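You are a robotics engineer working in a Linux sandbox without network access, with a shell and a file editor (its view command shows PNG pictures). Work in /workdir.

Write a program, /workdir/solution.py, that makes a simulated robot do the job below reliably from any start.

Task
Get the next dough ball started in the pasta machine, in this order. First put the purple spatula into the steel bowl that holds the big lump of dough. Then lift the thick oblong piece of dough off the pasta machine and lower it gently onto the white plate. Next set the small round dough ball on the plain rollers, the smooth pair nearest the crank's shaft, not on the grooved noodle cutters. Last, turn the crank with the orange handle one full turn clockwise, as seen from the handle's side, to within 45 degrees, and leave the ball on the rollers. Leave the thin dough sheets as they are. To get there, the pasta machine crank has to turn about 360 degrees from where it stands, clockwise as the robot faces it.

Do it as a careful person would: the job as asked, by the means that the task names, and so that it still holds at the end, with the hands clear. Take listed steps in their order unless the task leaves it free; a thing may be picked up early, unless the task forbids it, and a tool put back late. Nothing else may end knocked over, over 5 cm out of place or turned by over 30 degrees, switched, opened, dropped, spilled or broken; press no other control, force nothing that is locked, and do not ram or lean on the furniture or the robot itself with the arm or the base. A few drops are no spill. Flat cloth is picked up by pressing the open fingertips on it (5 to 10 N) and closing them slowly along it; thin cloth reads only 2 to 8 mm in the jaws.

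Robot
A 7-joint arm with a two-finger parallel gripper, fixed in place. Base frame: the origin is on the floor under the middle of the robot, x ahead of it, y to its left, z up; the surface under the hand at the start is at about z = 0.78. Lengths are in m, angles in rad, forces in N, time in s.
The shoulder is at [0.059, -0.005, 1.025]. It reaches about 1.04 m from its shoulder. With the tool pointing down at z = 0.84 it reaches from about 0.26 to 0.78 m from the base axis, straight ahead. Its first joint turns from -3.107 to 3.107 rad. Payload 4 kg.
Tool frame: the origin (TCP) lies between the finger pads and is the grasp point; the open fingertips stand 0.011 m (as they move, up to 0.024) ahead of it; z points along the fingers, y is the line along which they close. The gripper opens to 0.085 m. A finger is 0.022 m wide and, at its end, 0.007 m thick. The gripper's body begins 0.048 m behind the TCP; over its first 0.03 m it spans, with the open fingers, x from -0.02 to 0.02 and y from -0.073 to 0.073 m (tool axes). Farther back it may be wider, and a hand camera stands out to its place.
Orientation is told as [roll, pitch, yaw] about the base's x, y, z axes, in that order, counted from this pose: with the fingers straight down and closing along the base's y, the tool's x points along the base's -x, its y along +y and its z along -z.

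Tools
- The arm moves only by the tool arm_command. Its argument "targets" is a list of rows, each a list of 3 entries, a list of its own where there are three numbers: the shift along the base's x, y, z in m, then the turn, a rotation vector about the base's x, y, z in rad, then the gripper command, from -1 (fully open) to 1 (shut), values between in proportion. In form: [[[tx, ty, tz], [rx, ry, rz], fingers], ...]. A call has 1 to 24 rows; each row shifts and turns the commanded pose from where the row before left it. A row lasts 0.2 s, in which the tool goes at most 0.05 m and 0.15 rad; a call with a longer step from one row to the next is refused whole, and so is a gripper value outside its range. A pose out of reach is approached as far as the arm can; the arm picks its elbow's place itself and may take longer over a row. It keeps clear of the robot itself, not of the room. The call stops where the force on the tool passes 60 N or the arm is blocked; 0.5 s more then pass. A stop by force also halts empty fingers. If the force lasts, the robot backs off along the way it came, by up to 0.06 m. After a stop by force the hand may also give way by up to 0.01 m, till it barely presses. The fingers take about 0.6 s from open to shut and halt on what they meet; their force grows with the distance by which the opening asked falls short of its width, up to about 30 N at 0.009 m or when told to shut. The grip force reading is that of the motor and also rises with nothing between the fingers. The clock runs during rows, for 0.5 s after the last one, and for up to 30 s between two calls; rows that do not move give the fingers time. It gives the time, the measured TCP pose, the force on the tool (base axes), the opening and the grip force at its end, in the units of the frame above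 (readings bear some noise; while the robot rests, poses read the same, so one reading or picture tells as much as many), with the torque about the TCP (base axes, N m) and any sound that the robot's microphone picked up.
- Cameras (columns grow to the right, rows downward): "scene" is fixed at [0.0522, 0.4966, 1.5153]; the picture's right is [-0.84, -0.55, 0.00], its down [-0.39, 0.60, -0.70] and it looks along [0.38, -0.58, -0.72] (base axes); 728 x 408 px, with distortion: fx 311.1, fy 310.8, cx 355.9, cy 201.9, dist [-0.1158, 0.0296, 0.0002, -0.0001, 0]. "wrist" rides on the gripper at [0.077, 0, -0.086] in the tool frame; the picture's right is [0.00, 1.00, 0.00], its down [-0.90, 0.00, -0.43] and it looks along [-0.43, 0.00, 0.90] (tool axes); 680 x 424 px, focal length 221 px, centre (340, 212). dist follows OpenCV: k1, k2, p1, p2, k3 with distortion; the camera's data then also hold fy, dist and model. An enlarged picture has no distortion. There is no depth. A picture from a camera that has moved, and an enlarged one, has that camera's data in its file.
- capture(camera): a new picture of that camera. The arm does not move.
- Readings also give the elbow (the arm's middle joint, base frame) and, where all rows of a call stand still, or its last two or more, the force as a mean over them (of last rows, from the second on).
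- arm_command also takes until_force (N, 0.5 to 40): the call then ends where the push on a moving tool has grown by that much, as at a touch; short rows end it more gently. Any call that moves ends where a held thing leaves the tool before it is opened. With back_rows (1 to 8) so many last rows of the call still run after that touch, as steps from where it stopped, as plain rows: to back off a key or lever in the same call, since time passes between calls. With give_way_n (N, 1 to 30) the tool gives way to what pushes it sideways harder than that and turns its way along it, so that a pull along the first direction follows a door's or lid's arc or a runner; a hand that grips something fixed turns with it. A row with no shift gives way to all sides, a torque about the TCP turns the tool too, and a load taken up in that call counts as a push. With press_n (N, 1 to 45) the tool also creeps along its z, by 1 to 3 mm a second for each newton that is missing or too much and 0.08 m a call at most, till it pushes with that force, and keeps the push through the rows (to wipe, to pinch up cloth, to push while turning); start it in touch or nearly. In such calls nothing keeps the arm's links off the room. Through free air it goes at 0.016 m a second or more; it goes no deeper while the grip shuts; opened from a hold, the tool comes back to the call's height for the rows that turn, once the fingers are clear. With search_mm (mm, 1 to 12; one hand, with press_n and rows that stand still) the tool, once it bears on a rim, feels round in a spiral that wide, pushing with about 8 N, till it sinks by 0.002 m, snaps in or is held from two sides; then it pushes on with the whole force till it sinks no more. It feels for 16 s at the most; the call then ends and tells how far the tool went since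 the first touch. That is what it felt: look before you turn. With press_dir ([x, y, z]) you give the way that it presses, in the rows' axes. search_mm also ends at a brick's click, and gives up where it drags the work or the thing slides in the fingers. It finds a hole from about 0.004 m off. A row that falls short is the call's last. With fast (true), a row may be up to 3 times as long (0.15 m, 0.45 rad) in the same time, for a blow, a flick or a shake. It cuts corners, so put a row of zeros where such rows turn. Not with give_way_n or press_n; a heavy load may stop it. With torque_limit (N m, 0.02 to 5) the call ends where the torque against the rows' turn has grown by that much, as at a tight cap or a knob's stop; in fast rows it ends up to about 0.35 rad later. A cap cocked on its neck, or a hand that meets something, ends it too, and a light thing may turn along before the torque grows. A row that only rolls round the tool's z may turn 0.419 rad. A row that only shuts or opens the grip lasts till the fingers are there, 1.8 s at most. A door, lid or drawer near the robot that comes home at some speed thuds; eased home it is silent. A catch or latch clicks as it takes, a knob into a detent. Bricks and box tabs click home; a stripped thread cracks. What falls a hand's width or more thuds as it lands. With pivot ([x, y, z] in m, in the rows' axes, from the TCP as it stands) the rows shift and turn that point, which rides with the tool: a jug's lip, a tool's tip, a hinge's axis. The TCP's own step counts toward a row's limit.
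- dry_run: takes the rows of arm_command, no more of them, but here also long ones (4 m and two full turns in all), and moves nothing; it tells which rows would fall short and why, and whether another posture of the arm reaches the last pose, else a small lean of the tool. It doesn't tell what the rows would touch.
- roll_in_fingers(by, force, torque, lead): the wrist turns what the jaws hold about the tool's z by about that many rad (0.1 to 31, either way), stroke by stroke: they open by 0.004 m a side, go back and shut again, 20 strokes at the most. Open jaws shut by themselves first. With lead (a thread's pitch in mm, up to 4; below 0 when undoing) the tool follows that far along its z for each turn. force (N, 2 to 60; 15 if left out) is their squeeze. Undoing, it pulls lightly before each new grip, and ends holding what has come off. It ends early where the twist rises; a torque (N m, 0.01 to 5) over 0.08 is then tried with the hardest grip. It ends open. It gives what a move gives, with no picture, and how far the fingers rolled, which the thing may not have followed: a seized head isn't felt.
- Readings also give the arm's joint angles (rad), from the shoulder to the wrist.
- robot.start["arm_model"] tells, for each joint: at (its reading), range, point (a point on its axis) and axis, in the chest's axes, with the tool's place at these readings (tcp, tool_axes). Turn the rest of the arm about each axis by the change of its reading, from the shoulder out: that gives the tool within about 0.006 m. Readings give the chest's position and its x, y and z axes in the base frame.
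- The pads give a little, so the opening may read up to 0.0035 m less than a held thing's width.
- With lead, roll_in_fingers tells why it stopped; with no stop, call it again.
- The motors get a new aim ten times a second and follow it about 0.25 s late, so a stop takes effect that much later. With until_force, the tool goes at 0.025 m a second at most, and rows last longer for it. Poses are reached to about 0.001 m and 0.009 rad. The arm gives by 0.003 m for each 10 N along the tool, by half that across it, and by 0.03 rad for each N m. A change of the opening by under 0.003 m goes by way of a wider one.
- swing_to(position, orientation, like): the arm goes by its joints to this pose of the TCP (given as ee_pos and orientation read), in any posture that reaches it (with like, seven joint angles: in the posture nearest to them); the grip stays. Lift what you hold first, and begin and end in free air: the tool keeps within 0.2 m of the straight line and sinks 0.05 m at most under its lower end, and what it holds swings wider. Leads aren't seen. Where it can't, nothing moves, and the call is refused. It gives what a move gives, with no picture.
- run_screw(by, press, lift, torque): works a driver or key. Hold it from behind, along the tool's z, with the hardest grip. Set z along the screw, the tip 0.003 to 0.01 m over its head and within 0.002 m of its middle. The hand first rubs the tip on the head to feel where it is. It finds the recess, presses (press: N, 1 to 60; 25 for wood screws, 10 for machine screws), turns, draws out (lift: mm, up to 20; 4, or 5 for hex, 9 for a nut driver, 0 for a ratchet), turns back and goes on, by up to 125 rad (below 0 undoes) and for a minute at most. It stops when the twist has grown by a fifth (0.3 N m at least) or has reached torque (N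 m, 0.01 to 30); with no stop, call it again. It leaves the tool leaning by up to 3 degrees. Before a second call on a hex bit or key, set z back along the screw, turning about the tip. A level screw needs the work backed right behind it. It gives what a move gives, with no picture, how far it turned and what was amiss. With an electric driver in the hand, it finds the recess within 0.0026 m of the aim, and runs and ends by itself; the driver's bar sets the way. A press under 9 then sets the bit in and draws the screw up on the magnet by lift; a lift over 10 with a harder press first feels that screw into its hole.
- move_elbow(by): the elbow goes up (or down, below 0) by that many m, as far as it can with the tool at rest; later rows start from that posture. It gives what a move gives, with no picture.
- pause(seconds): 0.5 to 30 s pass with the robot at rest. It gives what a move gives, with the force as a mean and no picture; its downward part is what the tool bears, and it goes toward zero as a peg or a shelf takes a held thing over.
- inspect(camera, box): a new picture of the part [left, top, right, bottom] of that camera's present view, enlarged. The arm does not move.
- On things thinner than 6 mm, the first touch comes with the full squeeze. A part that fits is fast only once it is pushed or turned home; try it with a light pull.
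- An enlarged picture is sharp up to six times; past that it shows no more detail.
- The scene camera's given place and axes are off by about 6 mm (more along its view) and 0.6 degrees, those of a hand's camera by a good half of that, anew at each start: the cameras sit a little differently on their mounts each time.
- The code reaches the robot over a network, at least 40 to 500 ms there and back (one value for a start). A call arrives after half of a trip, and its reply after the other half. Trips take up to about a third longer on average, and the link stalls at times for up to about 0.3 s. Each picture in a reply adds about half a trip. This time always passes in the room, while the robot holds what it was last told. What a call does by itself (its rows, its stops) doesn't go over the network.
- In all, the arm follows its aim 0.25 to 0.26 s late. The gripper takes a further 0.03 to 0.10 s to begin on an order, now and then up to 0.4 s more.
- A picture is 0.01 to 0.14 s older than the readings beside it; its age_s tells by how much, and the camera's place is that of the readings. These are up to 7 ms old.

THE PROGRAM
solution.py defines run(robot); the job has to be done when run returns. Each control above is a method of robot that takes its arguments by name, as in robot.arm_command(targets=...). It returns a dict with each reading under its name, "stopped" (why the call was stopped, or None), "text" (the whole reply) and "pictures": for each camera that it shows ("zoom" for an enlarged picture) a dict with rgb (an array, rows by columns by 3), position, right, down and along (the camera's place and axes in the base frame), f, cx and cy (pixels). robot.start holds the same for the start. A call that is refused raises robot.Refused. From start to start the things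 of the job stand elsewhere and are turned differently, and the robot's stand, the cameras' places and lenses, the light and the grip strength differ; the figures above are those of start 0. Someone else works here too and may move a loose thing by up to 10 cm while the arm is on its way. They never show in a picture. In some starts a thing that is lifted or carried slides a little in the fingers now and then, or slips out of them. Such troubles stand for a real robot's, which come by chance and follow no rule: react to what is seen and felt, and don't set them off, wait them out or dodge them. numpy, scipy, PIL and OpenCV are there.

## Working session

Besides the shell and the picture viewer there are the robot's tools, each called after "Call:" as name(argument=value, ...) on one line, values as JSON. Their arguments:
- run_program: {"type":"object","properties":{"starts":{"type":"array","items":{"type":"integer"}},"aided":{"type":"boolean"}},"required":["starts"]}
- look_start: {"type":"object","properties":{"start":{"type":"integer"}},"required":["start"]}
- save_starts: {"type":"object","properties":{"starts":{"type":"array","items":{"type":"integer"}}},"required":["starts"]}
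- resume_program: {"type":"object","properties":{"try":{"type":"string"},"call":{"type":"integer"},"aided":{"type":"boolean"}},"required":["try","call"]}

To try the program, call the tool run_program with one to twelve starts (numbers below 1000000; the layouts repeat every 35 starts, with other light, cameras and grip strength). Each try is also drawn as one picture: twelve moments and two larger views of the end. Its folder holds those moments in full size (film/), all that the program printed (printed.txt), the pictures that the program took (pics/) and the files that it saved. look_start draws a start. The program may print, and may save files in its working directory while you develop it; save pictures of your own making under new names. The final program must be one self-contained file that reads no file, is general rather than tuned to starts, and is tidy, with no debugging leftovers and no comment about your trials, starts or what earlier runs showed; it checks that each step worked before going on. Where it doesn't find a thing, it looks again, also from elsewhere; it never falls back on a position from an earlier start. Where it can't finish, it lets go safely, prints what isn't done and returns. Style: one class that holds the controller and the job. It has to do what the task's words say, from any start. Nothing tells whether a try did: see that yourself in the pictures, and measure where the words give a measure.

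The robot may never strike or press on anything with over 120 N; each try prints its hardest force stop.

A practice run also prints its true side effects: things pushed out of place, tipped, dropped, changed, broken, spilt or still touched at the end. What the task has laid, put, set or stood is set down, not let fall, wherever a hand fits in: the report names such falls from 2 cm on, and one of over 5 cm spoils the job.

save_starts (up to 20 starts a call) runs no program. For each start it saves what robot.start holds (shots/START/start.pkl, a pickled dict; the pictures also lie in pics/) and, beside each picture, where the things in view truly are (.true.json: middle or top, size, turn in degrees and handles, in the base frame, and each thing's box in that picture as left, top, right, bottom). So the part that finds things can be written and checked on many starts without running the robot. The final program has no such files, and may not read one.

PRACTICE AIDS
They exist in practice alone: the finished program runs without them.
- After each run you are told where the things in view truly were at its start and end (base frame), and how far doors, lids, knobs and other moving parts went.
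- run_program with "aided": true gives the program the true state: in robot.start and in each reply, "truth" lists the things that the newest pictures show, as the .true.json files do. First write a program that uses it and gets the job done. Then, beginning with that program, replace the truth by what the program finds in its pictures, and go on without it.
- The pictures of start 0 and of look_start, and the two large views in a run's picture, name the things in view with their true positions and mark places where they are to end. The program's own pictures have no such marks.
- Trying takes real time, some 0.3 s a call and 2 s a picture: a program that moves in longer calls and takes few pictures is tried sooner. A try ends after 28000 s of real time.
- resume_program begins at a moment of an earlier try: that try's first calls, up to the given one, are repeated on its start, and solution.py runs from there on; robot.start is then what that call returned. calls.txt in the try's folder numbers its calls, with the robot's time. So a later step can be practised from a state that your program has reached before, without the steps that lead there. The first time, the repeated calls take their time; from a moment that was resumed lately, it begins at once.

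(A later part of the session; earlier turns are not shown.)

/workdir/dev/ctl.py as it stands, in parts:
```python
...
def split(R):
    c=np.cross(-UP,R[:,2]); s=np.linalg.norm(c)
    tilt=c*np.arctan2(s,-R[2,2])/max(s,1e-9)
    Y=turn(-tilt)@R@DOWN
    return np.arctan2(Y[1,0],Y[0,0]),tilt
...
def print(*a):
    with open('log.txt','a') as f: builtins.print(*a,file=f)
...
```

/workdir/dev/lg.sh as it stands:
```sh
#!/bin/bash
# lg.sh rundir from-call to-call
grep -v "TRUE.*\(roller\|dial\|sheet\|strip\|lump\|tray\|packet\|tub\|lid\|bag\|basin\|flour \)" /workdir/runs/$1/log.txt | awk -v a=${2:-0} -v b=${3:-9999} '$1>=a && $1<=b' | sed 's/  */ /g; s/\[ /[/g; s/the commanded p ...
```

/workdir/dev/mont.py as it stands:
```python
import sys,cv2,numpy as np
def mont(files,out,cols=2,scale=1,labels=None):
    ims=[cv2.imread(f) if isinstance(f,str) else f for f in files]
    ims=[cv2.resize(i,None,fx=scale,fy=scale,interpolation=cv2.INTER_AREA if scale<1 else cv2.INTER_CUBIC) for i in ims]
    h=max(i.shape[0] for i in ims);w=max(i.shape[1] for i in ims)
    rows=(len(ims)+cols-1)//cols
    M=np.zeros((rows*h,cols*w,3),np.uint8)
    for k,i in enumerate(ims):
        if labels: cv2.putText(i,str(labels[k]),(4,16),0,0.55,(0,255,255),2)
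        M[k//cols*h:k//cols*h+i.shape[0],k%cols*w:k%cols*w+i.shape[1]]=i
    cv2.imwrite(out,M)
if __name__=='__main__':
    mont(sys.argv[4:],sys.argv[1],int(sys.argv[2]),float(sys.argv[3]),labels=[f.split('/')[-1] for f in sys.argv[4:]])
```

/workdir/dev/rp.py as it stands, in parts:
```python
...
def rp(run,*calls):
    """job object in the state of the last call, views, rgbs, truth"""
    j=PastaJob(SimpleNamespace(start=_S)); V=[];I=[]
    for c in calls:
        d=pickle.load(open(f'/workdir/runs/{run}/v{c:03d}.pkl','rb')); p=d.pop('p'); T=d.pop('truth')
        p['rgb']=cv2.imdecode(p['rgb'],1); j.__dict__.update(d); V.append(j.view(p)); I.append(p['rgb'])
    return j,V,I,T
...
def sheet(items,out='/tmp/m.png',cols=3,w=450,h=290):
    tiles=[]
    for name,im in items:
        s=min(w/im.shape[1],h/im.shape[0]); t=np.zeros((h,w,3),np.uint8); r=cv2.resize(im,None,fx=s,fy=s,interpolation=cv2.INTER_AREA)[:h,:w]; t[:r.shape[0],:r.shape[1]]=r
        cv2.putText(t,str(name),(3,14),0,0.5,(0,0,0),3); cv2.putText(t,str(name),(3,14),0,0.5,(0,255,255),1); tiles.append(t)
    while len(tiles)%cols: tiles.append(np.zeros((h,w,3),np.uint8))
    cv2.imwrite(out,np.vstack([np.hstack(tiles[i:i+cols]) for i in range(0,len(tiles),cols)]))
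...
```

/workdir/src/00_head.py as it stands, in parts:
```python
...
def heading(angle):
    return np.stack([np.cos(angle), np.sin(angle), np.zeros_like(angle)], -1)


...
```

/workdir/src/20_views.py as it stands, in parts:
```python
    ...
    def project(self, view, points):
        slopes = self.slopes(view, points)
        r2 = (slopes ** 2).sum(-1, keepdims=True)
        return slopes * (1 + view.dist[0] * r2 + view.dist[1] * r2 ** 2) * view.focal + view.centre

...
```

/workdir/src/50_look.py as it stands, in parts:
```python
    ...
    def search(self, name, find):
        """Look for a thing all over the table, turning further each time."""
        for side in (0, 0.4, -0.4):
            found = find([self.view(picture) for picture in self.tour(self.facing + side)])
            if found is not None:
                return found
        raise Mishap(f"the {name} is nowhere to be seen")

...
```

Call:
run_program(starts=[2,3,4,5,6,7,10,11], aided=true)

```text
start 2: the program ran to its end; ended at 327 s after 217 calls; force stops 0; side effects: purple spatula was let fall 5 cm into its place; picture: runs/012_start2/film.png
truly, at the start (base frame, m): purple spatula middle [0.45, -0.196, 0.784], turned 149.0 degrees; floury dough bowl middle [0.628, 0.122, 0.827], turned 12.0 degrees; flattened dough piece middle [0.532, -0.447, 0.901]; side plate middle [0.334, 0.155, 0.79], turned -77.0 degrees; dough ball middle [0.864, 0.007, 0.795]; pasta machine rollers top [0.566, -0.434, 0.893], turned -93.0 degrees; pasta machine crank middle [0.503, -0.395, 0.871], turned to -0.0 degrees (shut 0.0, open 360.0); plain roller middle [0.566, -0.448, 0.88], turned to -0.0 degrees (shut 0.0, open 360.0); left wide noodle roller middle [0.563, -0.5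, 0.887], turned to 0.0 degrees (shut 0.0, open 360.0); right wide noodle roller middle [0.562, -0.517, 0.887], turned to 0.0 degrees (shut 0.0, open 360.0); left fine noodle roller middle [0.561, -0.535, 0.887], turned to 0.0 degrees (shut 0.0, open 360.0); right fine noodle roller middle [0.56, -0.552, 0.887], turned to 0.0 degrees (shut 0.0, open 360.0); thickness dial middle [0.668, -0.436, 0.88], turned to 45.0 degrees (shut 0.0, open 270.0)
truly, at the end (base frame, m): purple spatula middle [0.649, 0.174, 0.869], turned 115.0 degrees; floury dough bowl middle [0.628, 0.122, 0.827], turned 12.0 degrees; flattened dough piece middle [0.328, 0.17, 0.793]; side plate middle [0.334, 0.155, 0.79], turned -77.0 degrees; dough ball middle [0.565, -0.432, 0.911]; pasta machine rollers top [0.566, -0.434, 0.893], turned -93.0 degrees; pasta machine crank middle [0.503, -0.394, 0.873], turned to 364.6 degrees (shut 0.0, open 360.0); dough sheet middle [0.676, -0.185, 0.782]; plain roller middle [0.566, -0.448, 0.88], turned to 364.6 degrees (shut 0.0, open 360.0); thickness dial middle [0.668, -0.436, 0.88], turned to 45.0 degrees (shut 0.0, open 270.0); dough sheet middle [0.74, -0.186, 0.782]; left wide noodle roller middle [0.563, -0.5, 0.887], turned to 0.0 degrees (shut 0.0, open 360.0); dough lump middle [0.61, 0.126, 0.827]; right wide noodle roller middle [0.562, -0.517, 0.887], turned to 0.0 degrees (shut 0.0, open 360.0); left fine noodle roller middle [0.561, -0.535, 0.887], turned to 0.0 degrees (shut 0.0, open 360.0); dough sheet middle [0.804, -0.176, 0.782]
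truly, parts that move: pasta machine crank turns from 0 (shut) to 360 (open) degrees: -0 at the start, -0.3 to 364.6 on the way, 364.6 at the end; plain roller turns from 0 (shut) to 360 (open) degrees: -0 at the start, -0.3 to 364.6 on the way, 364.6 at the end; left wide noodle roller turns from 0 (shut) to 360 (open) degrees: 0 at the start, 0 to 0 on the way, 0 at the end; right wide noodle roller turns from 0 (shut) to 360 (open) degrees: 0 at the start, 0 to 0 on the way, 0 at the end; left fine noodle roller turns from 0 (shut) to 360 (open) degrees: 0 at the start, 0 to 0 on the way, 0 at the end; right fine noodle roller turns from 0 (shut) to 360 (open) degrees: 0 at the start, 0 to 0 on the way, 0 at the end; thickness dial turns from 0 (shut) to 270 (open) degrees: 45 at the start, 45 to 45 on the way, 45 at the end
Starting over: the spatula has been moved.
The job is done.

start 3: the program ran to its end; ended at 278 s after 165 calls; force stops 0; side effects: none; picture: runs/012_start3/film.png
truly, at the start (base frame, m): purple spatula middle [0.536, -0.233, 0.784], turned -83.0 degrees; floury dough bowl middle [0.629, 0.109, 0.827], turned 107.0 degrees; flattened dough piece middle [0.532, -0.447, 0.901]; side plate middle [0.289, 0.089, 0.79], turned -179.0 degrees; dough ball middle [0.864, 0.007, 0.795]; pasta machine rollers top [0.566, -0.434, 0.893], turned -93.0 degrees; pasta machine crank middle [0.503, -0.395, 0.871], turned to -0.0 degrees (shut 0.0, open 360.0); plain roller middle [0.566, -0.448, 0.88], turned to -0.0 degrees (shut 0.0, open 360.0); dough sheet middle [0.676, -0.185, 0.782]; left wide noodle roller middle [0.563, -0.5, 0.887], turned to 0.0 degrees (shut 0.0, open 360.0); thickness dial middle [0.668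, -0.436, 0.88], turned to 45.0 degrees (shut 0.0, open 270.0); right wide noodle roller middle [0.562, -0.517, 0.887], turned to 0.0 degrees (shut 0.0, open 360.0); dough lump middle [0.627, 0.092, 0.827]; left fine noodle roller middle [0.561, -0.535, 0.887], turned to 0.0 degrees (shut 0.0, open 360.0)
truly, at the end (base frame, m): purple spatula middle [0.663, 0.162, 0.868], turned 10.0 degrees; floury dough bowl middle [0.629, 0.109, 0.827], turned 107.0 degrees; flattened dough piece middle [0.288, 0.1, 0.792]; side plate middle [0.289, 0.089, 0.79], turned -179.0 degrees; dough ball middle [0.567, -0.433, 0.911]; pasta machine rollers top [0.566, -0.434, 0.893], turned -93.0 degrees; pasta machine crank middle [0.503, -0.395, 0.872], turned to 360.9 degrees (shut 0.0, open 360.0); dough lump middle [0.627, 0.091, 0.827]; dough sheet middle [0.676, -0.185, 0.782]; dough sheet middle [0.74, -0.186, 0.782]; plain roller middle [0.566, -0.448, 0.88], turned to 360.9 degrees (shut 0.0, open 360.0); dough sheet middle [0.804, -0.176, 0.782]; left wide noodle roller middle [0.563, -0.5, 0.887], turned to 0.0 degrees (shut 0.0, open 360.0)
truly, parts that move: pasta machine crank turns from 0 (shut) to 360 (open) degrees: -0 at the start, -0.3 to 360.9 on the way, 360.9 at the end; plain roller turns from 0 (shut) to 360 (open) degrees: -0 at the start, -0.3 to 360.9 on the way, 360.9 at the end; left wide noodle roller turns from 0 (shut) to 360 (open) degrees: 0 at the start, 0 to 0 on the way, 0 at the end; thickness dial turns from 0 (shut) to 270 (open) degrees: 45 at the start, 45 to 45 on the way, 45 at the end; right wide noodle roller turns from 0 (shut) to 360 (open) degrees: 0 at the start, 0 to 0 on the way, 0 at the end; left fine noodle roller turns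 from 0 (shut) to 360 (open) degrees: 0 at the start, 0 to 0 on the way, 0 at the end; right fine noodle roller turns from 0 (shut) to 360 (open) degrees: 0 at the start, 0 to 0 on the way, 0 at the end
The job is done.

start 4: the program ran to its end; ended at 300 s after 170 calls; force stops 0; side effects: none; picture: runs/012_start4/film.png
truly, at the start (base frame, m): purple spatula middle [0.603, -0.146, 0.784], turned -113.0 degrees; floury dough bowl middle [0.758, 0.166, 0.827], turned -176.0 degrees; flattened dough piece middle [0.582, -0.447, 0.901]; side plate middle [0.337, -0.077, 0.79], turned -6.0 degrees; dough ball middle [0.914, 0.007, 0.795]; pasta machine rollers top [0.616, -0.434, 0.893], turned -93.0 degrees; pasta machine crank middle [0.553, -0.395, 0.871], turned to -0.0 degrees (shut 0.0, open 360.0)
truly, at the end (base frame, m): purple spatula middle [0.724, 0.207, 0.868], turned 78.0 degrees; floury dough bowl middle [0.758, 0.166, 0.827], turned -176.0 degrees; flattened dough piece middle [0.343, -0.063, 0.792]; side plate middle [0.337, -0.077, 0.79], turned -6.0 degrees; dough ball middle [0.619, -0.433, 0.91]; pasta machine rollers top [0.616, -0.434, 0.893], turned -93.0 degrees; pasta machine crank middle [0.553, -0.395, 0.872], turned to 361.6 degrees (shut 0.0, open 360.0); dough lump middle [0.774, 0.16, 0.827]; dough sheet middle [0.726, -0.185, 0.782]; dough sheet middle [0.79, -0.186, 0.782]
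truly, parts that move: pasta machine crank turns from 0 (shut) to 360 (open) degrees: -0 at the start, -0.4 to 361.6 on the way, 361.6 at the end; plain roller turns from 0 (shut) to 360 (open) degrees: -0 at the start, -0.4 to 361.6 on the way, 361.6 at the end; thickness dial turns from 0 (shut) to 270 (open) degrees: 45 at the start, 45 to 45 on the way, 45 at the end; right wide noodle roller turns from 0 (shut) to 360 (open) degrees: 0 at the start, 0 to 0 on the way, 0 at the end; right fine noodle roller turns from 0 (shut) to 360 (open) degrees: 0 at the start, 0 to 0 on the way, 0 at the end; left wide noodle roller turns from 0 (shut) to 360 (open) degrees: 0 at the start, 0 to 0 on the way, 0 at the end; left fine noodle roller turns from 0 (shut) to 360 (open) degrees: 0 at the start, 0 to 0 on the way, 0 at the end
The job is done.

start 5: the program ran to its end; ended at 308 s after 203 calls; force stops 0; side effects: none; picture: runs/012_start5/film.png
truly, at the start (base frame, m): purple spatula middle [0.583, -0.112, 0.787], turned 118.0 degrees; floury dough bowl middle [0.608, 0.208, 0.827], turned -90.0 degrees; flattened dough piece middle [0.532, -0.397, 0.901]; side plate middle [0.283, -0.082, 0.79], turned 4.0 degrees; dough ball middle [0.864, 0.057, 0.795]; pasta machine rollers top [0.566, -0.384, 0.893], turned -93.0 degrees; pasta machine crank middle [0.503, -0.345, 0.871], turned to -0.0 degrees (shut 0.0, open 360.0); dough lump middle [0.616, 0.224, 0.827]; dough sheet middle [0.675, -0.135, 0.783]
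truly, at the end (base frame, m): purple spatula middle [0.566, 0.165, 0.869], turned 179.0 degrees; floury dough bowl middle [0.608, 0.208, 0.827], turned -90.0 degrees; flattened dough piece middle [0.289, -0.073, 0.792]; side plate middle [0.283, -0.082, 0.79], turned 4.0 degrees; dough ball middle [0.567, -0.384, 0.911]; pasta machine rollers top [0.566, -0.384, 0.893], turned -93.0 degrees; pasta machine crank middle [0.503, -0.345, 0.873], turned to 364.0 degrees (shut 0.0, open 360.0); dough sheet middle [0.648, -0.135, 0.782]; plain roller middle [0.566, -0.398, 0.88], turned to 364.0 degrees (shut 0.0, open 360.0); dough sheet middle [0.74, -0.136, 0.782]; thickness dial middle [0.668, -0.386, 0.88], turned to 45.0 degrees (shut 0.0, open 270.0); left wide noodle roller middle [0.563, -0.45, 0.887], turned to 0.0 degrees (shut 0.0, open 360.0); right wide noodle roller middle [0.562, -0.467, 0.887], turned to 0.0 degrees (shut 0.0, open 360.0); dough lump middle [0.616, 0.225, 0.827]; dough sheet middle [0.804, -0.126, 0.782]; left fine noodle roller middle [0.561, -0.485, 0.887], turned to 0.0 degrees (shut 0.0, open 360.0)
truly, parts that move: pasta machine crank turns from 0 (shut) to 360 (open) degrees: -0 at the start, -0.3 to 364 on the way, 364 at the end; plain roller turns from 0 (shut) to 360 (open) degrees: -0 at the start, -0.3 to 364 on the way, 364 at the end; thickness dial turns from 0 (shut) to 270 (open) degrees: 45 at the start, 45 to 45 on the way, 45 at the end; left wide noodle roller turns from 0 (shut) to 360 (open) degrees: 0 at the start, 0 to 0 on the way, 0 at the end; right wide noodle roller turns from 0 (shut) to 360 (open) degrees: 0 at the start, 0 to 0 on the way, 0 at the end; left fine noodle roller turns from 0 (shut) to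 360 (open) degrees: 0 at the start, 0 to 0 on the way, 0 at the end; right fine noodle roller turns from 0 (shut) to 360 (open) degrees: 0 at the start, 0 to 0 on the way, 0 at the end
Starting over: stopped in row 5: the held thing left the tool; the commanded pose is now the measured one.
The job is done.

start 6: the program ran to its end; ended at 302 s after 165 calls; force stops 0; side effects: none; picture: runs/012_start6/film.png
truly, at the start (base frame, m): purple spatula middle [0.533, -0.216, 0.784], turned 88.0 degrees; floury dough bowl middle [0.649, 0.142, 0.827], turned 10.0 degrees; flattened dough piece middle [0.532, -0.447, 0.901]; side plate middle [0.304, -0.109, 0.79], turned 158.0 degrees; dough ball middle [0.864, 0.007, 0.795]; pasta machine rollers top [0.566, -0.434, 0.893], turned -93.0 degrees; pasta machine crank middle [0.503, -0.395, 0.871], turned to -0.0 degrees (shut 0.0, open 360.0); plain roller middle [0.566, -0.448, 0.88], turned to -0.0 degrees (shut 0.0, open 360.0); left wide noodle roller middle [0.563, -0.5, 0.887], turned to 0.0 degrees (shut 0.0, open 360.0); dough sheet middle [0.676, -0.185, 0.782]; thickness dial middle [0.668, -0.436, 0.88], turned to 45.0 degrees (shut 0.0, open 270.0); right wide noodle roller middle [0.562, -0.517, 0.887], turned to 0.0 degrees (shut 0.0, open 360.0); left fine noodle roller middle [0.561, -0.535, 0.887], turned to 0.0 degrees (shut 0.0, open 360.0)
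truly, at the end (base frame, m): purple spatula middle [0.637, 0.204, 0.868], turned 147.0 degrees; floury dough bowl middle [0.649, 0.142, 0.827], turned 10.0 degrees; flattened dough piece middle [0.313, -0.095, 0.792]; side plate middle [0.304, -0.109, 0.79], turned 158.0 degrees; dough ball middle [0.567, -0.432, 0.911]; pasta machine rollers top [0.566, -0.434, 0.893], turned -93.0 degrees; pasta machine crank middle [0.503, -0.395, 0.873], turned to 364.4 degrees (shut 0.0, open 360.0); plain roller middle [0.566, -0.448, 0.88], turned to 364.4 degrees (shut 0.0, open 360.0); dough sheet middle [0.676, -0.185, 0.782]; thickness dial middle [0.668, -0.436, 0.88], turned to 45.0 degrees (shut 0.0, open 270.0); left wide noodle roller middle [0.563, -0.5, 0.887], turned to 0.0 degrees (shut 0.0, open 360.0); right wide noodle roller middle [0.562, -0.517, 0.887], turned to 0.0 degrees (shut 0.0, open 360.0); left fine noodle roller middle [0.561, -0.535, 0.887], turned to 0.0 degrees (shut 0.0, open 360.0); dough sheet middle [0.74, -0.186, 0.782]; right fine noodle roller middle [0.56, -0.552, 0.887], turned to 0.0 degrees (shut 0.0, open 360.0); baking powder lid middle [0.75, -0.485, 0.884], turned 100.0 degrees
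truly, parts that move: pasta machine crank turns from 0 (shut) to 360 (open) degrees: -0 at the start, -0.5 to 364.5 on the way, 364.4 at the end; plain roller turns from 0 (shut) to 360 (open) degrees: -0 at the start, -0.5 to 364.5 on the way, 364.4 at the end; left wide noodle roller turns from 0 (shut) to 360 (open) degrees: 0 at the start, 0 to 0 on the way, 0 at the end; thickness dial turns from 0 (shut) to 270 (open) degrees: 45 at the start, 45 to 45 on the way, 45 at the end; right wide noodle roller turns from 0 (shut) to 360 (open) degrees: 0 at the start, 0 to 0 on the way, 0 at the end; left fine noodle roller turns from 0 (shut) to 360 (open) degrees: 0 at the start, 0 to 0 on the way, 0 at the end; right fine noodle roller turns from 0 (shut) to 360 (open) degrees: 0 at the start, 0 to 0 on the way, 0 at the end
The job is done.

start 7: the program ran to its end; ended at 269 s after 165 calls; force stops 0; side effects: none; picture: runs/012_start7/film.png
truly, at the start (base frame, m): purple spatula middle [0.532, -0.083, 0.784], turned 61.0 degrees; floury dough bowl middle [0.608, 0.208, 0.827], turned -90.0 degrees; flattened dough piece middle [0.532, -0.397, 0.901]; side plate middle [0.299, 0.035, 0.79], turned -69.0 degrees; dough ball middle [0.864, 0.057, 0.795]; pasta machine rollers top [0.566, -0.384, 0.893], turned -93.0 degrees; pasta machine crank middle [0.503, -0.345, 0.871], turned to -0.0 degrees (shut 0.0, open 360.0); plain roller middle [0.566, -0.398, 0.88], turned to -0.0 degrees (shut 0.0, open 360.0)
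truly, at the end (base frame, m): purple spatula middle [0.663, 0.206, 0.868], turned 44.0 degrees; floury dough bowl middle [0.608, 0.208, 0.827], turned -90.0 degrees; flattened dough piece middle [0.3, 0.049, 0.792]; side plate middle [0.299, 0.035, 0.79], turned -69.0 degrees; dough ball middle [0.566, -0.385, 0.912]; pasta machine rollers top [0.566, -0.384, 0.893], turned -93.0 degrees; pasta machine crank middle [0.503, -0.345, 0.872], turned to 362.2 degrees (shut 0.0, open 360.0); dough sheet middle [0.676, -0.135, 0.782]; plain roller middle [0.566, -0.398, 0.88], turned to 362.2 degrees (shut 0.0, open 360.0); dough sheet middle [0.74, -0.136, 0.782]; left wide noodle roller middle [0.563, -0.45, 0.887], turned to 0.0 degrees (shut 0.0, open 360.0); right wide noodle roller middle [0.562, -0.467, 0.887], turned to 0.0 degrees (shut 0.0, open 360.0); left fine noodle roller middle [0.561, -0.485, 0.887], turned to 0.0 degrees (shut 0.0, open 360.0); dough sheet middle [0.804, -0.126, 0.782]; dough lump middle [0.616, 0.224, 0.827]; right fine noodle roller middle [0.56, -0.502, 0.887], turned to 0.0 degrees (shut 0.0, open 360.0)
truly, parts that move: pasta machine crank turns from 0 (shut) to 360 (open) degrees: -0 at the start, -0.3 to 362.2 on the way, 362.2 at the end; plain roller turns from 0 (shut) to 360 (open) degrees: -0 at the start, -0.3 to 362.2 on the way, 362.2 at the end; thickness dial turns from 0 (shut) to 270 (open) degrees: 45 at the start, 45 to 45 on the way, 45 at the end; left wide noodle roller turns from 0 (shut) to 360 (open) degrees: 0 at the start, 0 to 0 on the way, 0 at the end; right wide noodle roller turns from 0 (shut) to 360 (open) degrees: 0 at the start, 0 to 0 on the way, 0 at the end; left fine noodle roller turns from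 0 (shut) to 360 (open) degrees: 0 at the start, 0 to 0 on the way, 0 at the end; right fine noodle roller turns from 0 (shut) to 360 (open) degrees: 0 at the start, 0 to 0 on the way, 0 at the end
The job is done.

start 10: the program ran to its end; ended at 322 s after 198 calls; force stops 0; side effects: none; picture: runs/012_start10/film.png
truly, at the start (base frame, m): purple spatula middle [0.592, -0.211, 0.784], turned 100.0 degrees; floury dough bowl middle [0.608, 0.158, 0.827], turned -90.0 degrees; flattened dough piece middle [0.532, -0.447, 0.901]; side plate middle [0.33, -0.06, 0.79], turned -90.0 degrees; dough ball middle [0.864, 0.007, 0.795]; pasta machine rollers top [0.566, -0.434, 0.893], turned -93.0 degrees; pasta machine crank middle [0.503, -0.395, 0.871], turned to -0.0 degrees (shut 0.0, open 360.0); dough lump middle [0.616, 0.174, 0.827]
truly, at the end (base frame, m): purple spatula middle [0.583, 0.112, 0.869], turned -169.0 degrees; floury dough bowl middle [0.608, 0.158, 0.827], turned -90.0 degrees; flattened dough piece middle [0.334, -0.05, 0.792]; side plate middle [0.33, -0.06, 0.79], turned -90.0 degrees; dough ball middle [0.566, -0.433, 0.912]; pasta machine rollers top [0.566, -0.434, 0.893], turned -93.0 degrees; pasta machine crank middle [0.503, -0.395, 0.871], turned to 360.4 degrees (shut 0.0, open 360.0); plain roller middle [0.566, -0.448, 0.88], turned to 360.4 degrees (shut 0.0, open 360.0); dough sheet middle [0.676, -0.185, 0.782]; left wide noodle roller middle [0.563, -0.5, 0.887], turned to 0.0 degrees (shut 0.0, open 360.0); dough sheet middle [0.74, -0.186, 0.782]; right wide noodle roller middle [0.562, -0.517, 0.887], turned to 0.0 degrees (shut 0.0, open 360.0); left fine noodle roller middle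 [0.561, -0.535, 0.887], turned to 0.0 degrees (shut 0.0, open 360.0); right fine noodle roller middle [0.56, -0.552, 0.887], turned to 0.0 degrees (shut 0.0, open 360.0); dough sheet middle [0.804, -0.176, 0.782]
truly, parts that move: pasta machine crank turns from 0 (shut) to 360 (open) degrees: -0 at the start, -0.3 to 360.4 on the way, 360.4 at the end; plain roller turns from 0 (shut) to 360 (open) degrees: -0 at the start, -0.3 to 360.4 on the way, 360.4 at the end; thickness dial turns from 0 (shut) to 270 (open) degrees: 45 at the start, 45 to 45 on the way, 45 at the end; right wide noodle roller turns from 0 (shut) to 360 (open) degrees: 0 at the start, 0 to 0 on the way, 0 at the end; left wide noodle roller turns from 0 (shut) to 360 (open) degrees: 0 at the start, 0 to 0 on the way, 0 at the end; left fine noodle roller turns from 0 (shut) to 360 (open) degrees: 0 at the start, 0 to 0 on the way, 0 at the end; right fine noodle roller turns from 0 (shut) to 360 (open) degrees: 0 at the start, 0 to 0 on the way, 0 at the end
Starting over: stopped in row 5: the held thing left the tool; the commanded pose is now the measured one.
The job is done.

start 11: the program ran to its end; ended at 302 s after 168 calls; force stops 0; side effects: none; picture: runs/012_start11/film.png
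truly, at the start (base frame, m): purple spatula middle [0.522, -0.196, 0.784], turned -151.0 degrees; floury dough bowl middle [0.625, 0.08, 0.827], turned 84.0 degrees; flattened dough piece middle [0.532, -0.447, 0.901]; side plate middle [0.33, -0.06, 0.79], turned -90.0 degrees; dough ball middle [0.864, 0.007, 0.795]; pasta machine rollers top [0.566, -0.434, 0.893], turned -93.0 degrees; pasta machine crank middle [0.503, -0.395, 0.871], turned to -0.0 degrees (shut 0.0, open 360.0); dough lump middle [0.616, 0.065, 0.827]; dough sheet middle [0.676, -0.185, 0.782]
truly, at the end (base frame, m): purple spatula middle [0.559, 0.097, 0.868], turned -148.0 degrees; floury dough bowl middle [0.625, 0.08, 0.827], turned 84.0 degrees; flattened dough piece middle [0.334, -0.049, 0.793]; side plate middle [0.33, -0.06, 0.79], turned -90.0 degrees; dough ball middle [0.567, -0.433, 0.911]; pasta machine rollers top [0.566, -0.434, 0.893], turned -93.0 degrees; pasta machine crank middle [0.503, -0.395, 0.872], turned to 362.8 degrees (shut 0.0, open 360.0); dough lump middle [0.616, 0.065, 0.827]; dough sheet middle [0.676, -0.185, 0.782]; dough sheet middle [0.74, -0.185, 0.782]; plain roller middle [0.566, -0.448, 0.88], turned to 362.8 degrees (shut 0.0, open 360.0); thickness dial middle [0.668, -0.436, 0.88], turned to 45.0 degrees (shut 0.0, open 270.0); dough sheet middle [0.804, -0.176, 0.782]
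truly, parts that move: pasta machine crank turns from 0 (shut) to 360 (open) degrees: -0 at the start, -0.4 to 362.8 on the way, 362.8 at the end; plain roller turns from 0 (shut) to 360 (open) degrees: -0 at the start, -0.4 to 362.8 on the way, 362.8 at the end; thickness dial turns from 0 (shut) to 270 (open) degrees: 45 at the start, 45 to 45 on the way, 45 at the end; right wide noodle roller turns from 0 (shut) to 360 (open) degrees: 0 at the start, 0 to 0 on the way, 0 at the end; left fine noodle roller turns from 0 (shut) to 360 (open) degrees: 0 at the start, 0 to 0 on the way, 0 at the end; right fine noodle roller turns from 0 (shut) to 360 (open) degrees: 0 at the start, 0 to 0 on the way, 0 at the end; left wide noodle roller turns from 0 (shut) to 360 (open) degrees: 0 at the start, 0 to 0 on the way, 0 at the end
The job is done.
```

```bash
cd /workdir; dev/lg.sh 012_start2 28 125 | grep -v "^ *[0-9]* [0-9.]* >" | cut -c1-130; for s in 5 10; do dev/lg.sh 012_start$s | grep -B4 -A3 "left the tool;  *$" | cut -c1-130; done
```

```text
 28 45.6 = find_bowl [0.6323 0.1168 0.8761] 0.63
 28 45.6 = find_bowl [0.63 0.1212 0.8761] 0.64
 28 45.6 = locate_bowl <(117, 117)> 
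 32 52.3 = find_spatula ([0.4506 -0.1956 0.7866] [-0.8626 0.5059 -0.0045]) 
 32 52.3 = locate_spatula (view view) 
 32 52.3 = roomiest ([0.4446 -0.1921 0.8059] <(3, 3)>) [-0.53 0. ]
 34 59.3 TRUE purple spatula [0.445, -0.137, 0.784] 150.0 0 
 35 60.3 TRUE purple spatula [0.445, -0.127, 0.784] 150.0 0 
 36 60.3 ! grasp_spatula Mishap('the spatula has been moved')
 36 60.3 ! move_spatula Mishap('the spatula has been moved')
 39 64.7 = release None (([0.4473, -0.1915, 0.9709]), 0.0564, 0.0, [-0.257, 0.365, 0.283, 1.67, -0.106, 1.121, 0.037])
 44 70.5 = find_spatula ([0.4445 -0.1254 0.7864] [-0.8749 0.4836 -0.0246]) 
 44 70.5 = find_bowl [0.6291 0.1217 0.8761] 0.75
 44 70.5 = spatula_in_bowl False 
 50 75.1 = find_bowl [0.6303 0.1203 0.8761] 0.65
 50 75.1 = find_bowl [0.6299 0.121 0.8761] 0.63
 50 75.1 = locate_bowl <(117, 117)> 
 54 80.1 = find_spatula ([0.4451 -0.1265 0.7865] [-0.8689 0.495 -0.0054]) 
 54 80.1 = locate_spatula (view view) 
 54 80.1 = roomiest ([0.439 -0.123 0.8059] <(3, 3)>) [-0.52 0. ]
 63 95.7 CALL arm_command 3 [0.4397 -0.1224 0.8032] F [-0.2, 0.4, 0.2] w 0.0357 ommanded pose now lies on the row's line, as far a
 65 97.8 = take None (([0.4389, -0.123 , 0.8045]), 0.0193, 42.7, [-0.155, 0.579, 0.232, 1.998, -0.236, 0.593, 0.026])
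 66 98.6 TRUE purple spatula [0.445, -0.126, 0.788] 150.0 0 
 67 100.0 TRUE purple spatula [0.445, -0.126, 0.804] 150.0 0 
 67 100.0 = grasp_spatula (-1.0000 [0.0071 -0. 0.0174]) 
 67 100.0 = spatula_rest ([0.6334 0.1882 0.8715] [-0.693 0.693 0.1987]) 
 68 102.6 TRUE purple spatula [0.443, -0.127, 0.954] 150.0 0 
 69 105.7 TRUE purple spatula [0.635, 0.189, 0.957] 135.0 11 
 70 105.7 = find_bowl [0.6326 0.1188 0.8761] 0.56
 71 111.4 TRUE purple spatula [0.634, 0.188, 0.887] 135.0 11 
 72 113.0 CALL arm_command 2.5 [0.6306 0.1894 0.8973] F [-2.7, 0.6, -0.4] w 0.0193 ommanded pose now lies on the row's line, as fa
 72 113.0 TRUE purple spatula [0.633, 0.188, 0.876] 135.0 11 
 73 113.0 = find_bowl [0.6416 0.1132 0.8761] 0.43
 74 114.4 TRUE purple spatula [0.646, 0.177, 0.952] 135.0 11 
 75 117.0 TRUE purple spatula [0.583, 0.162, 1.006] -169.0 0 
 77 118.2 TRUE purple spatula [0.592, 0.103, 1.005] -169.0 0 
 79 119.3 TRUE purple spatula [0.603, 0.044, 1.007] -169.0 0 
 80 119.3 = find_bowl [0.63 0.1224 0.8761] 0.52
 80 119.3 = find_bowl [0.6305 0.1185 0.8761] 0.42
 80 119.3 = locate_bowl <(117, 117)> 
 80 119.3 = spatula_rest ([0.6222 0.07 0.8507] [-0.5061 -0.7575 0.4123]) 
 81 124.7 TRUE purple spatula [0.624, 0.074, 0.951] -123.0 24 
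 82 125.9 TRUE purple spatula [0.622, 0.067, 0.936] -124.0 24 
 83 126.8 TRUE purple spatula [0.621, 0.07, 0.938] -124.0 24 
 85 127.6 = find_bowl [0.636 0.1262 0.8761] 0.42
 86 131.5 CALL arm_command 2.5 [0.6218 0.0698 0.9225] F [1.5, 0.2, 0.9] w 0.0193 ommanded pose now lies on the row's line, as far 
 86 131.5 TRUE purple spatula [0.62, 0.068, 0.901] -124.0 24 
 87 131.5 = find_bowl [0.638 0.1316 0.8761] 0.45
 88 132.7 TRUE purple spatula [0.633, 0.088, 0.949] -124.0 24 
 89 135.1 TRUE purple spatula [0.603, 0.061, 1.004] -167.0 0 
 91 136.2 TRUE purple spatula [0.59, 0.123, 1.0] -167.0 2 
 93 137.3 TRUE purple spatula [0.577, 0.181, 1.001] -167.0 2 
 94 137.3 = find_bowl [0.6296 0.1164 0.8761] 0.52
 94 137.3 = find_bowl [0.6259 0.119 0.8761] 0.47
 94 137.3 = locate_bowl <(117, 117)> 
 94 137.3 = spatula_rest ([0.6368 0.1671 0.8507] [-0.1777 0.8935 0.4123]) 
 95 144.6 TRUE purple spatula [0.637, 0.162, 0.949] 101.0 26 
 96 145.8 TRUE purple spatula [0.636, 0.168, 0.936] 101.0 26 
 99 147.3 = find_bowl [0.6331 0.1174 0.8761] 0.52
100 149.9 CALL arm_command 2.5 [0.6375 0.1674 0.9385] F [2.4, -0.1, 1.8] w 0.0193 ommanded pose now lies on the row's line, as far
100 149.9 TRUE purple spatula [0.638, 0.17, 0.915] 102.0 25 
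101 149.9 = find_bowl [0.634 0.116 0.8761] 0.49
102 151.3 TRUE purple spatula [0.649, 0.174, 0.869] 115.0 40 
103 153.1 = release None (([0.6387, 0.1527, 0.9748]), 0.0317, 0.0, [0.133, 0.78, 0.206, 1.014, -0.564, 1.473, -1.262])
107 158.3 = find_spatula ([0.6483 0.1752 0.8752] [-0.4255 0.8868 0.1806]) 
107 158.3 = find_bowl [0.6289 0.1217 0.8761] 0.73
107 158.3 = spatula_in_bowl True 
111 163.0 = piece_on_guide -0.0370 
116 170.1 CALL arm_command [0.5306 -0.4435 0.9257] F [-0.1, 0.9, 4.5] w 0.0446 
118 173.2 CALL arm_command 3 [0.5303 -0.4449 0.922 ] F [0.3, 1.6, 0.9] w 0.0359 ommanded pose now lies on the row's line, as far a
119 174.7 CALL arm_command [0.5314 -0.4422 0.9237] F [0.4, 4.5, 2.5] w 0.0094 
119 174.7 TRUE flattened dough piece [0.534, -0.445, 0.903] 
119 174.7 = take None (([0.5314, -0.4422, 0.9237]), 0.0094, 4.9, [-0.457, 0.763, 0.298, 1.213, 0.119, 0.974, 0.553])
120 176.3 TRUE flattened dough piece [0.534, -0.452, 0.912] 
121 177.9 TRUE flattened dough piece [0.534, -0.454, 0.953] 
122 177.9 = holds_dough True 
123 180.4 TRUE flattened dough piece [0.544, -0.189, 0.95] 
124 181.3 TRUE flattened dough piece [0.543, -0.188, 0.942] 
 45 74.3 TRUE purple spatula [0.548, -0.122, 0.791] 118.0 8 
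 46 75.8 TRUE purple spatula [0.549, -0.122, 0.806] 118.0 8 
 46 75.8 = grasp_spatula (-1.0000 [0.0079 0.0008 0.0209]) 
 46 75.8 = spatula_rest ([0.5603 0.185 0.8725] [-0.9055 0.3751 0.1987]) 
 47 79.1 CALL arm_command [0.5448 -0.1141 0.972 ] F [0.0, 0.5, -0.1] w 0.0 e held thing left the tool;  
 47 79.1 TRUE purple spatula [0.542, -0.109, 0.786] 112.0 6 
 47 79.1 ! move_spatula Mishap('stopped in row 5: the held thing left the tool; ')
 47 79.1 > recover
 43 82.6 TRUE purple spatula [0.558, -0.218, 0.787] 100.0 0 
 44 84.1 TRUE purple spatula [0.558, -0.217, 0.801] 100.0 0 
 44 84.1 = grasp_spatula (-1.0000 [0.006 0.0009 0.0201]) 
 44 84.1 = spatula_rest ([0.5743 0.1181 0.8745] [-0.9801 0. 0.1987]) 
 45 87.7 CALL arm_command [0.5568 -0.2112 0.9687] F [0.0, 0.2, 0.2] w 0.0001 e held thing left the tool;  
 45 87.7 TRUE purple spatula [0.534, -0.204, 0.784] 125.0 0 
 45 87.7 ! move_spatula Mishap('stopped in row 5: the held thing left the tool; ')
 45 87.7 > recover
```

View /workdir/runs/012_start2/film.png

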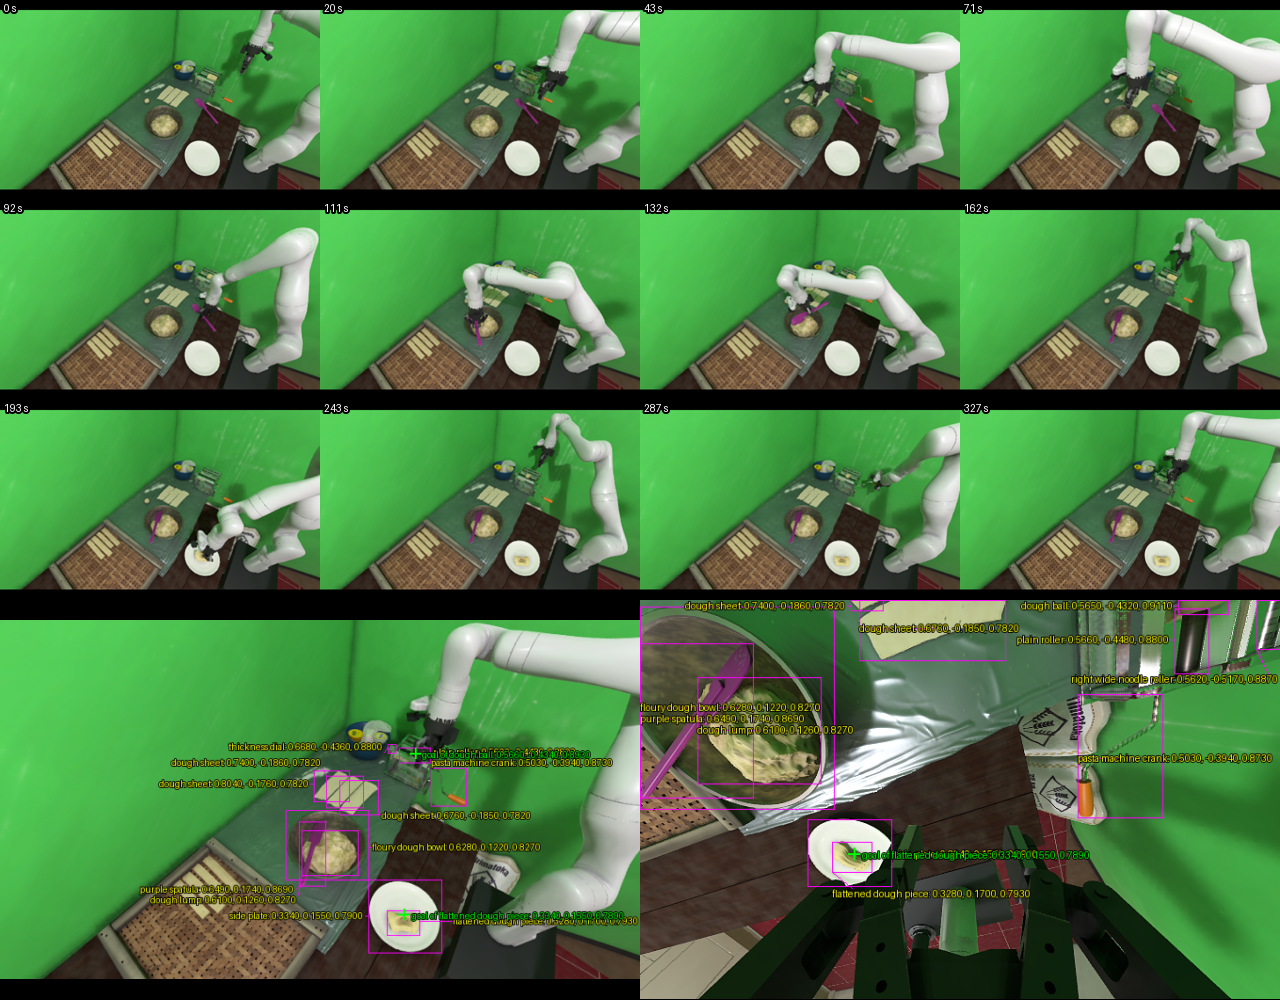

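```bash
cd /workdir && cat > /tmp/a.py <<'EOF'
import sys; sys.path.insert(0,'/workdir/dev')
from rp import *
items=[]
for run,c in (('012_start2',70),('012_start2',73),('012_start2',24)):
    j,V,I,T=rp(run,c); v=V[0]; b=np.array(T['floury dough bowl']['centre']); b[2]=0.873
    for im in (I[0][...,::-1].copy(), cv2.applyColorMap(np.uint8(np.clip((v.warmth+0.3)*250,0,255)),cv2.COLORMAP_JET)):
        for p in j.project(v,b+0.118*heading(np.linspace(0,6.28,48))): cv2.circle(im,tuple(int(x) for x in p),1,(0,0,255),-1)
        items.append((c,im))
sheet(items,cols=2,w=640,h=400)
EOF
python /tmp/a.py
```

```text
(no output)
```

View /tmp/m.png

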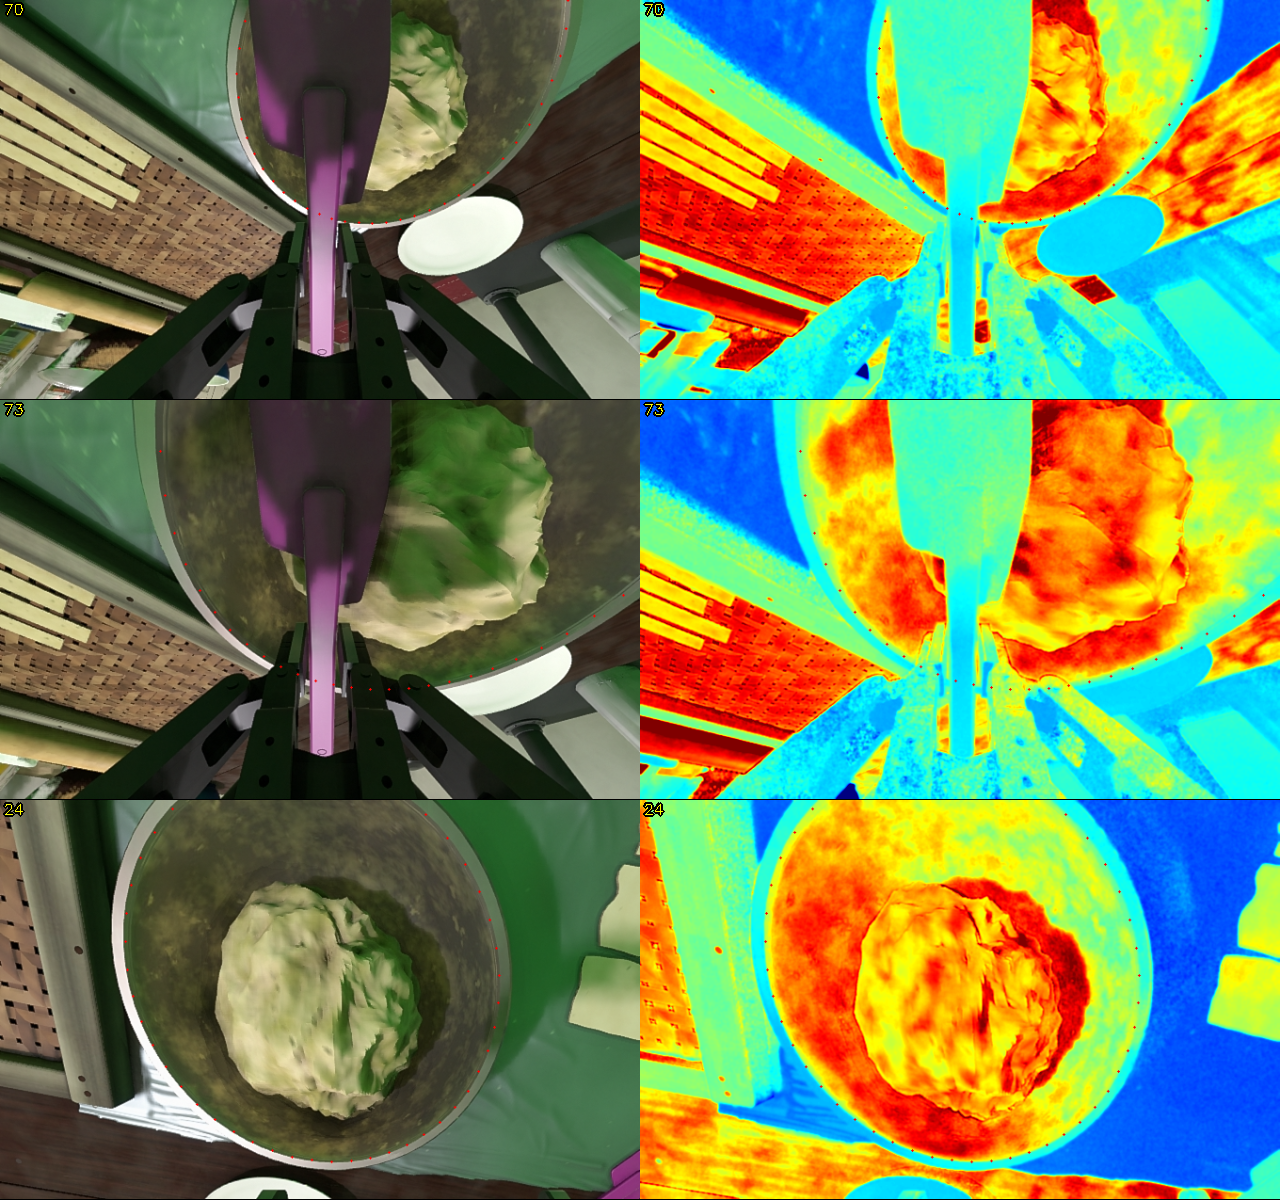

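```bash
cd /workdir && cat > dev/stats.py <<'EOF'
import sys,re,glob,numpy as np
def vec(s): return np.array([float(x) for x in re.findall(r'-?\d+\.?\d*(?:e-?\d+)?',s)])
for run in sys.argv[1:]:
  for d in sorted(glob.glob(f'/workdir/runs/{run}*')):
    T={}; out={'bowl':[],'plate':[],'ball':[]}; x=''
    for l in open(d+'/log.txt'):
        m=re.search(r'TRUE (.*?) (\[.*?\])',l)
        if m: T[m[1]]=vec(m[2]); continue
        m=re.search(r'= find_(bowl|plate|ball) (None|\[.*?\]) (\S+)',l)
        if m:
            t=T.get({'bowl':'floury dough bowl','plate':'side plate','ball':'dough ball'}[m[1]])
            out[m[1]].append(('None' if m[2]=='None' or t is None else '%.0f'%(1000*np.linalg.norm((vec(m[2])-t)[:2])))+'/'+m[3][1:])
        if '= calibrate' in l: x+=' table %.4f'%vec(l.split('None')[1])[6]
        if '= locate_machine' in l: x+=' mz %.4f'%vec(l.split('None')[1])[2]
        if '= fit_machine' in l: x+=' '+l[l.rindex('['):].strip()
    print(d.split('/')[-1],x)
    for k,v in out.items(): print('   ',k,' '.join(v[:14]))
EOF
python dev/stats.py 011_start1 011_start8 011_start9 012
```

```text
011_start1  table 0.7810 [0.51 0.58 0.46] [0.57 0.62 0.46] mz 0.8786
    bowl 3/.72 2/.55 2/.61 6/.58 8/.46 2/.63
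    plate 1/.91 1/.79 1/.77 1/.74 1/.81
    ball 4/.62 2/.74 4/.55 5/.7 6/.71
011_start8  table 0.7851 [0.53 0.53 0.46] [0.58 0.62 0.44] mz 0.8812
    bowl 3/.66 7/.55 4/.57 10/.48 9/.52 2/.63
    plate 2/.9 2/.78 2/.71 2/.64 1/.8
    ball 3/.63 3/.74 5/.62 7/.71 7/.71
011_start9  table 0.7805 [0.59 0.65 0.49] [0.63 0.67 0.49] mz 0.8797
    bowl 1/.75 1/.67 1/.62 1/.76 1/.64 2/.67 2/.6 2/.48 1/.73
    plate 1/.91 0/.79 0/.75 1/.73 1/.81
    ball 1/.64 2/.72 3/.63 4/.73 3/.73
012_start10  table 0.7802 [0.52 0.6  0.47] [0.56 0.63 0.45] mz 0.8797
    bowl 3/.73 1/.63 1/.62 1/.71 2/.64 2/.64 1/.58 7/.47 1/.69
    plate 0/.92 1/.79 0/.76 0/.73 0/.82
    ball 6/.75 3/.72 4/.63 6/.7 6/.7
012_start11  table 0.7815 [0.54 0.59 0.47] [0.59 0.65 0.48] mz 0.8796
    bowl 2/.76 1/.65 1/.59 2/.43 10/.4 0/.7
    plate 1/.92 1/.79 1/.76 1/.74 1/.82
    ball 4/.71 3/.74 4/.63 7/.7 7/.7
012_start2  table 0.7831 [0.55 0.57 0.48] [0.61 0.65 0.46] mz 0.8799
    bowl 3/.74 7/.63 2/.64 1/.75 3/.65 2/.63 6/.56 16/.43 2/.52 4/.42 9/.42 14/.45 6/.52 4/.47
    plate 2/.9 1/.79 0/.76 1/.73 0/.82
    ball 3/.75 2/.73 4/.63 5/.73 5/.72
012_start3  table 0.7815 [0.56 0.6  0.48] [0.59 0.63 0.48] mz 0.8794
    bowl 2/.75 1/.64 1/.61 1/.52 1/.5 1/.73
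    plate 1/.9 0/.79 0/.76 0/.73 0/.82
    ball 1/.68 3/.71 4/.63 6/.69 6/.7
012_start4  table 0.7810 [0.53 0.6  0.47] [0.57 0.63 0.46] mz 0.8792
    bowl 2/.73 2/.65 2/.66 3/.51 6/.45 2/.71
    plate 0/.9 1/.78 1/.75 1/.74 0/.81
    ball 1/.63 2/.7 2/.65 5/.71 5/.71
012_start5  table 0.7793 [0.59 0.65 0.48] [0.63 0.67 0.5 ] mz 0.8786
    bowl 2/.75 0/.61 1/.61 1/.71 0/.63 1/.64 0/.56 7/.46 0/.69
    plate 1/.91 1/.79 1/.76 1/.73 1/.81
    ball 4/.72 3/.74 4/.63 7/.71 7/.71
012_start6  table 0.7811 [0.57 0.62 0.49] [0.61 0.65 0.48] mz 0.8793
    bowl 2/.73 1/.66 1/.68 2/.58 12/.41 1/.72
    plate 0/.91 0/.78 0/.75 0/.73 0/.82
    ball 2/.75 2/.7 4/.62 6/.72 6/.71
012_start7  table 0.7783 [0.55 0.62 0.48] [0.59 0.63 0.49] mz 0.8774
    bowl 1/.73 1/.65 1/.63 1/.55 1/.57 1/.7
    plate 2/.91 2/.79 1/.76 1/.74 1/.81
    ball 5/.69 3/.72 4/.63 4/.71 5/.69
```

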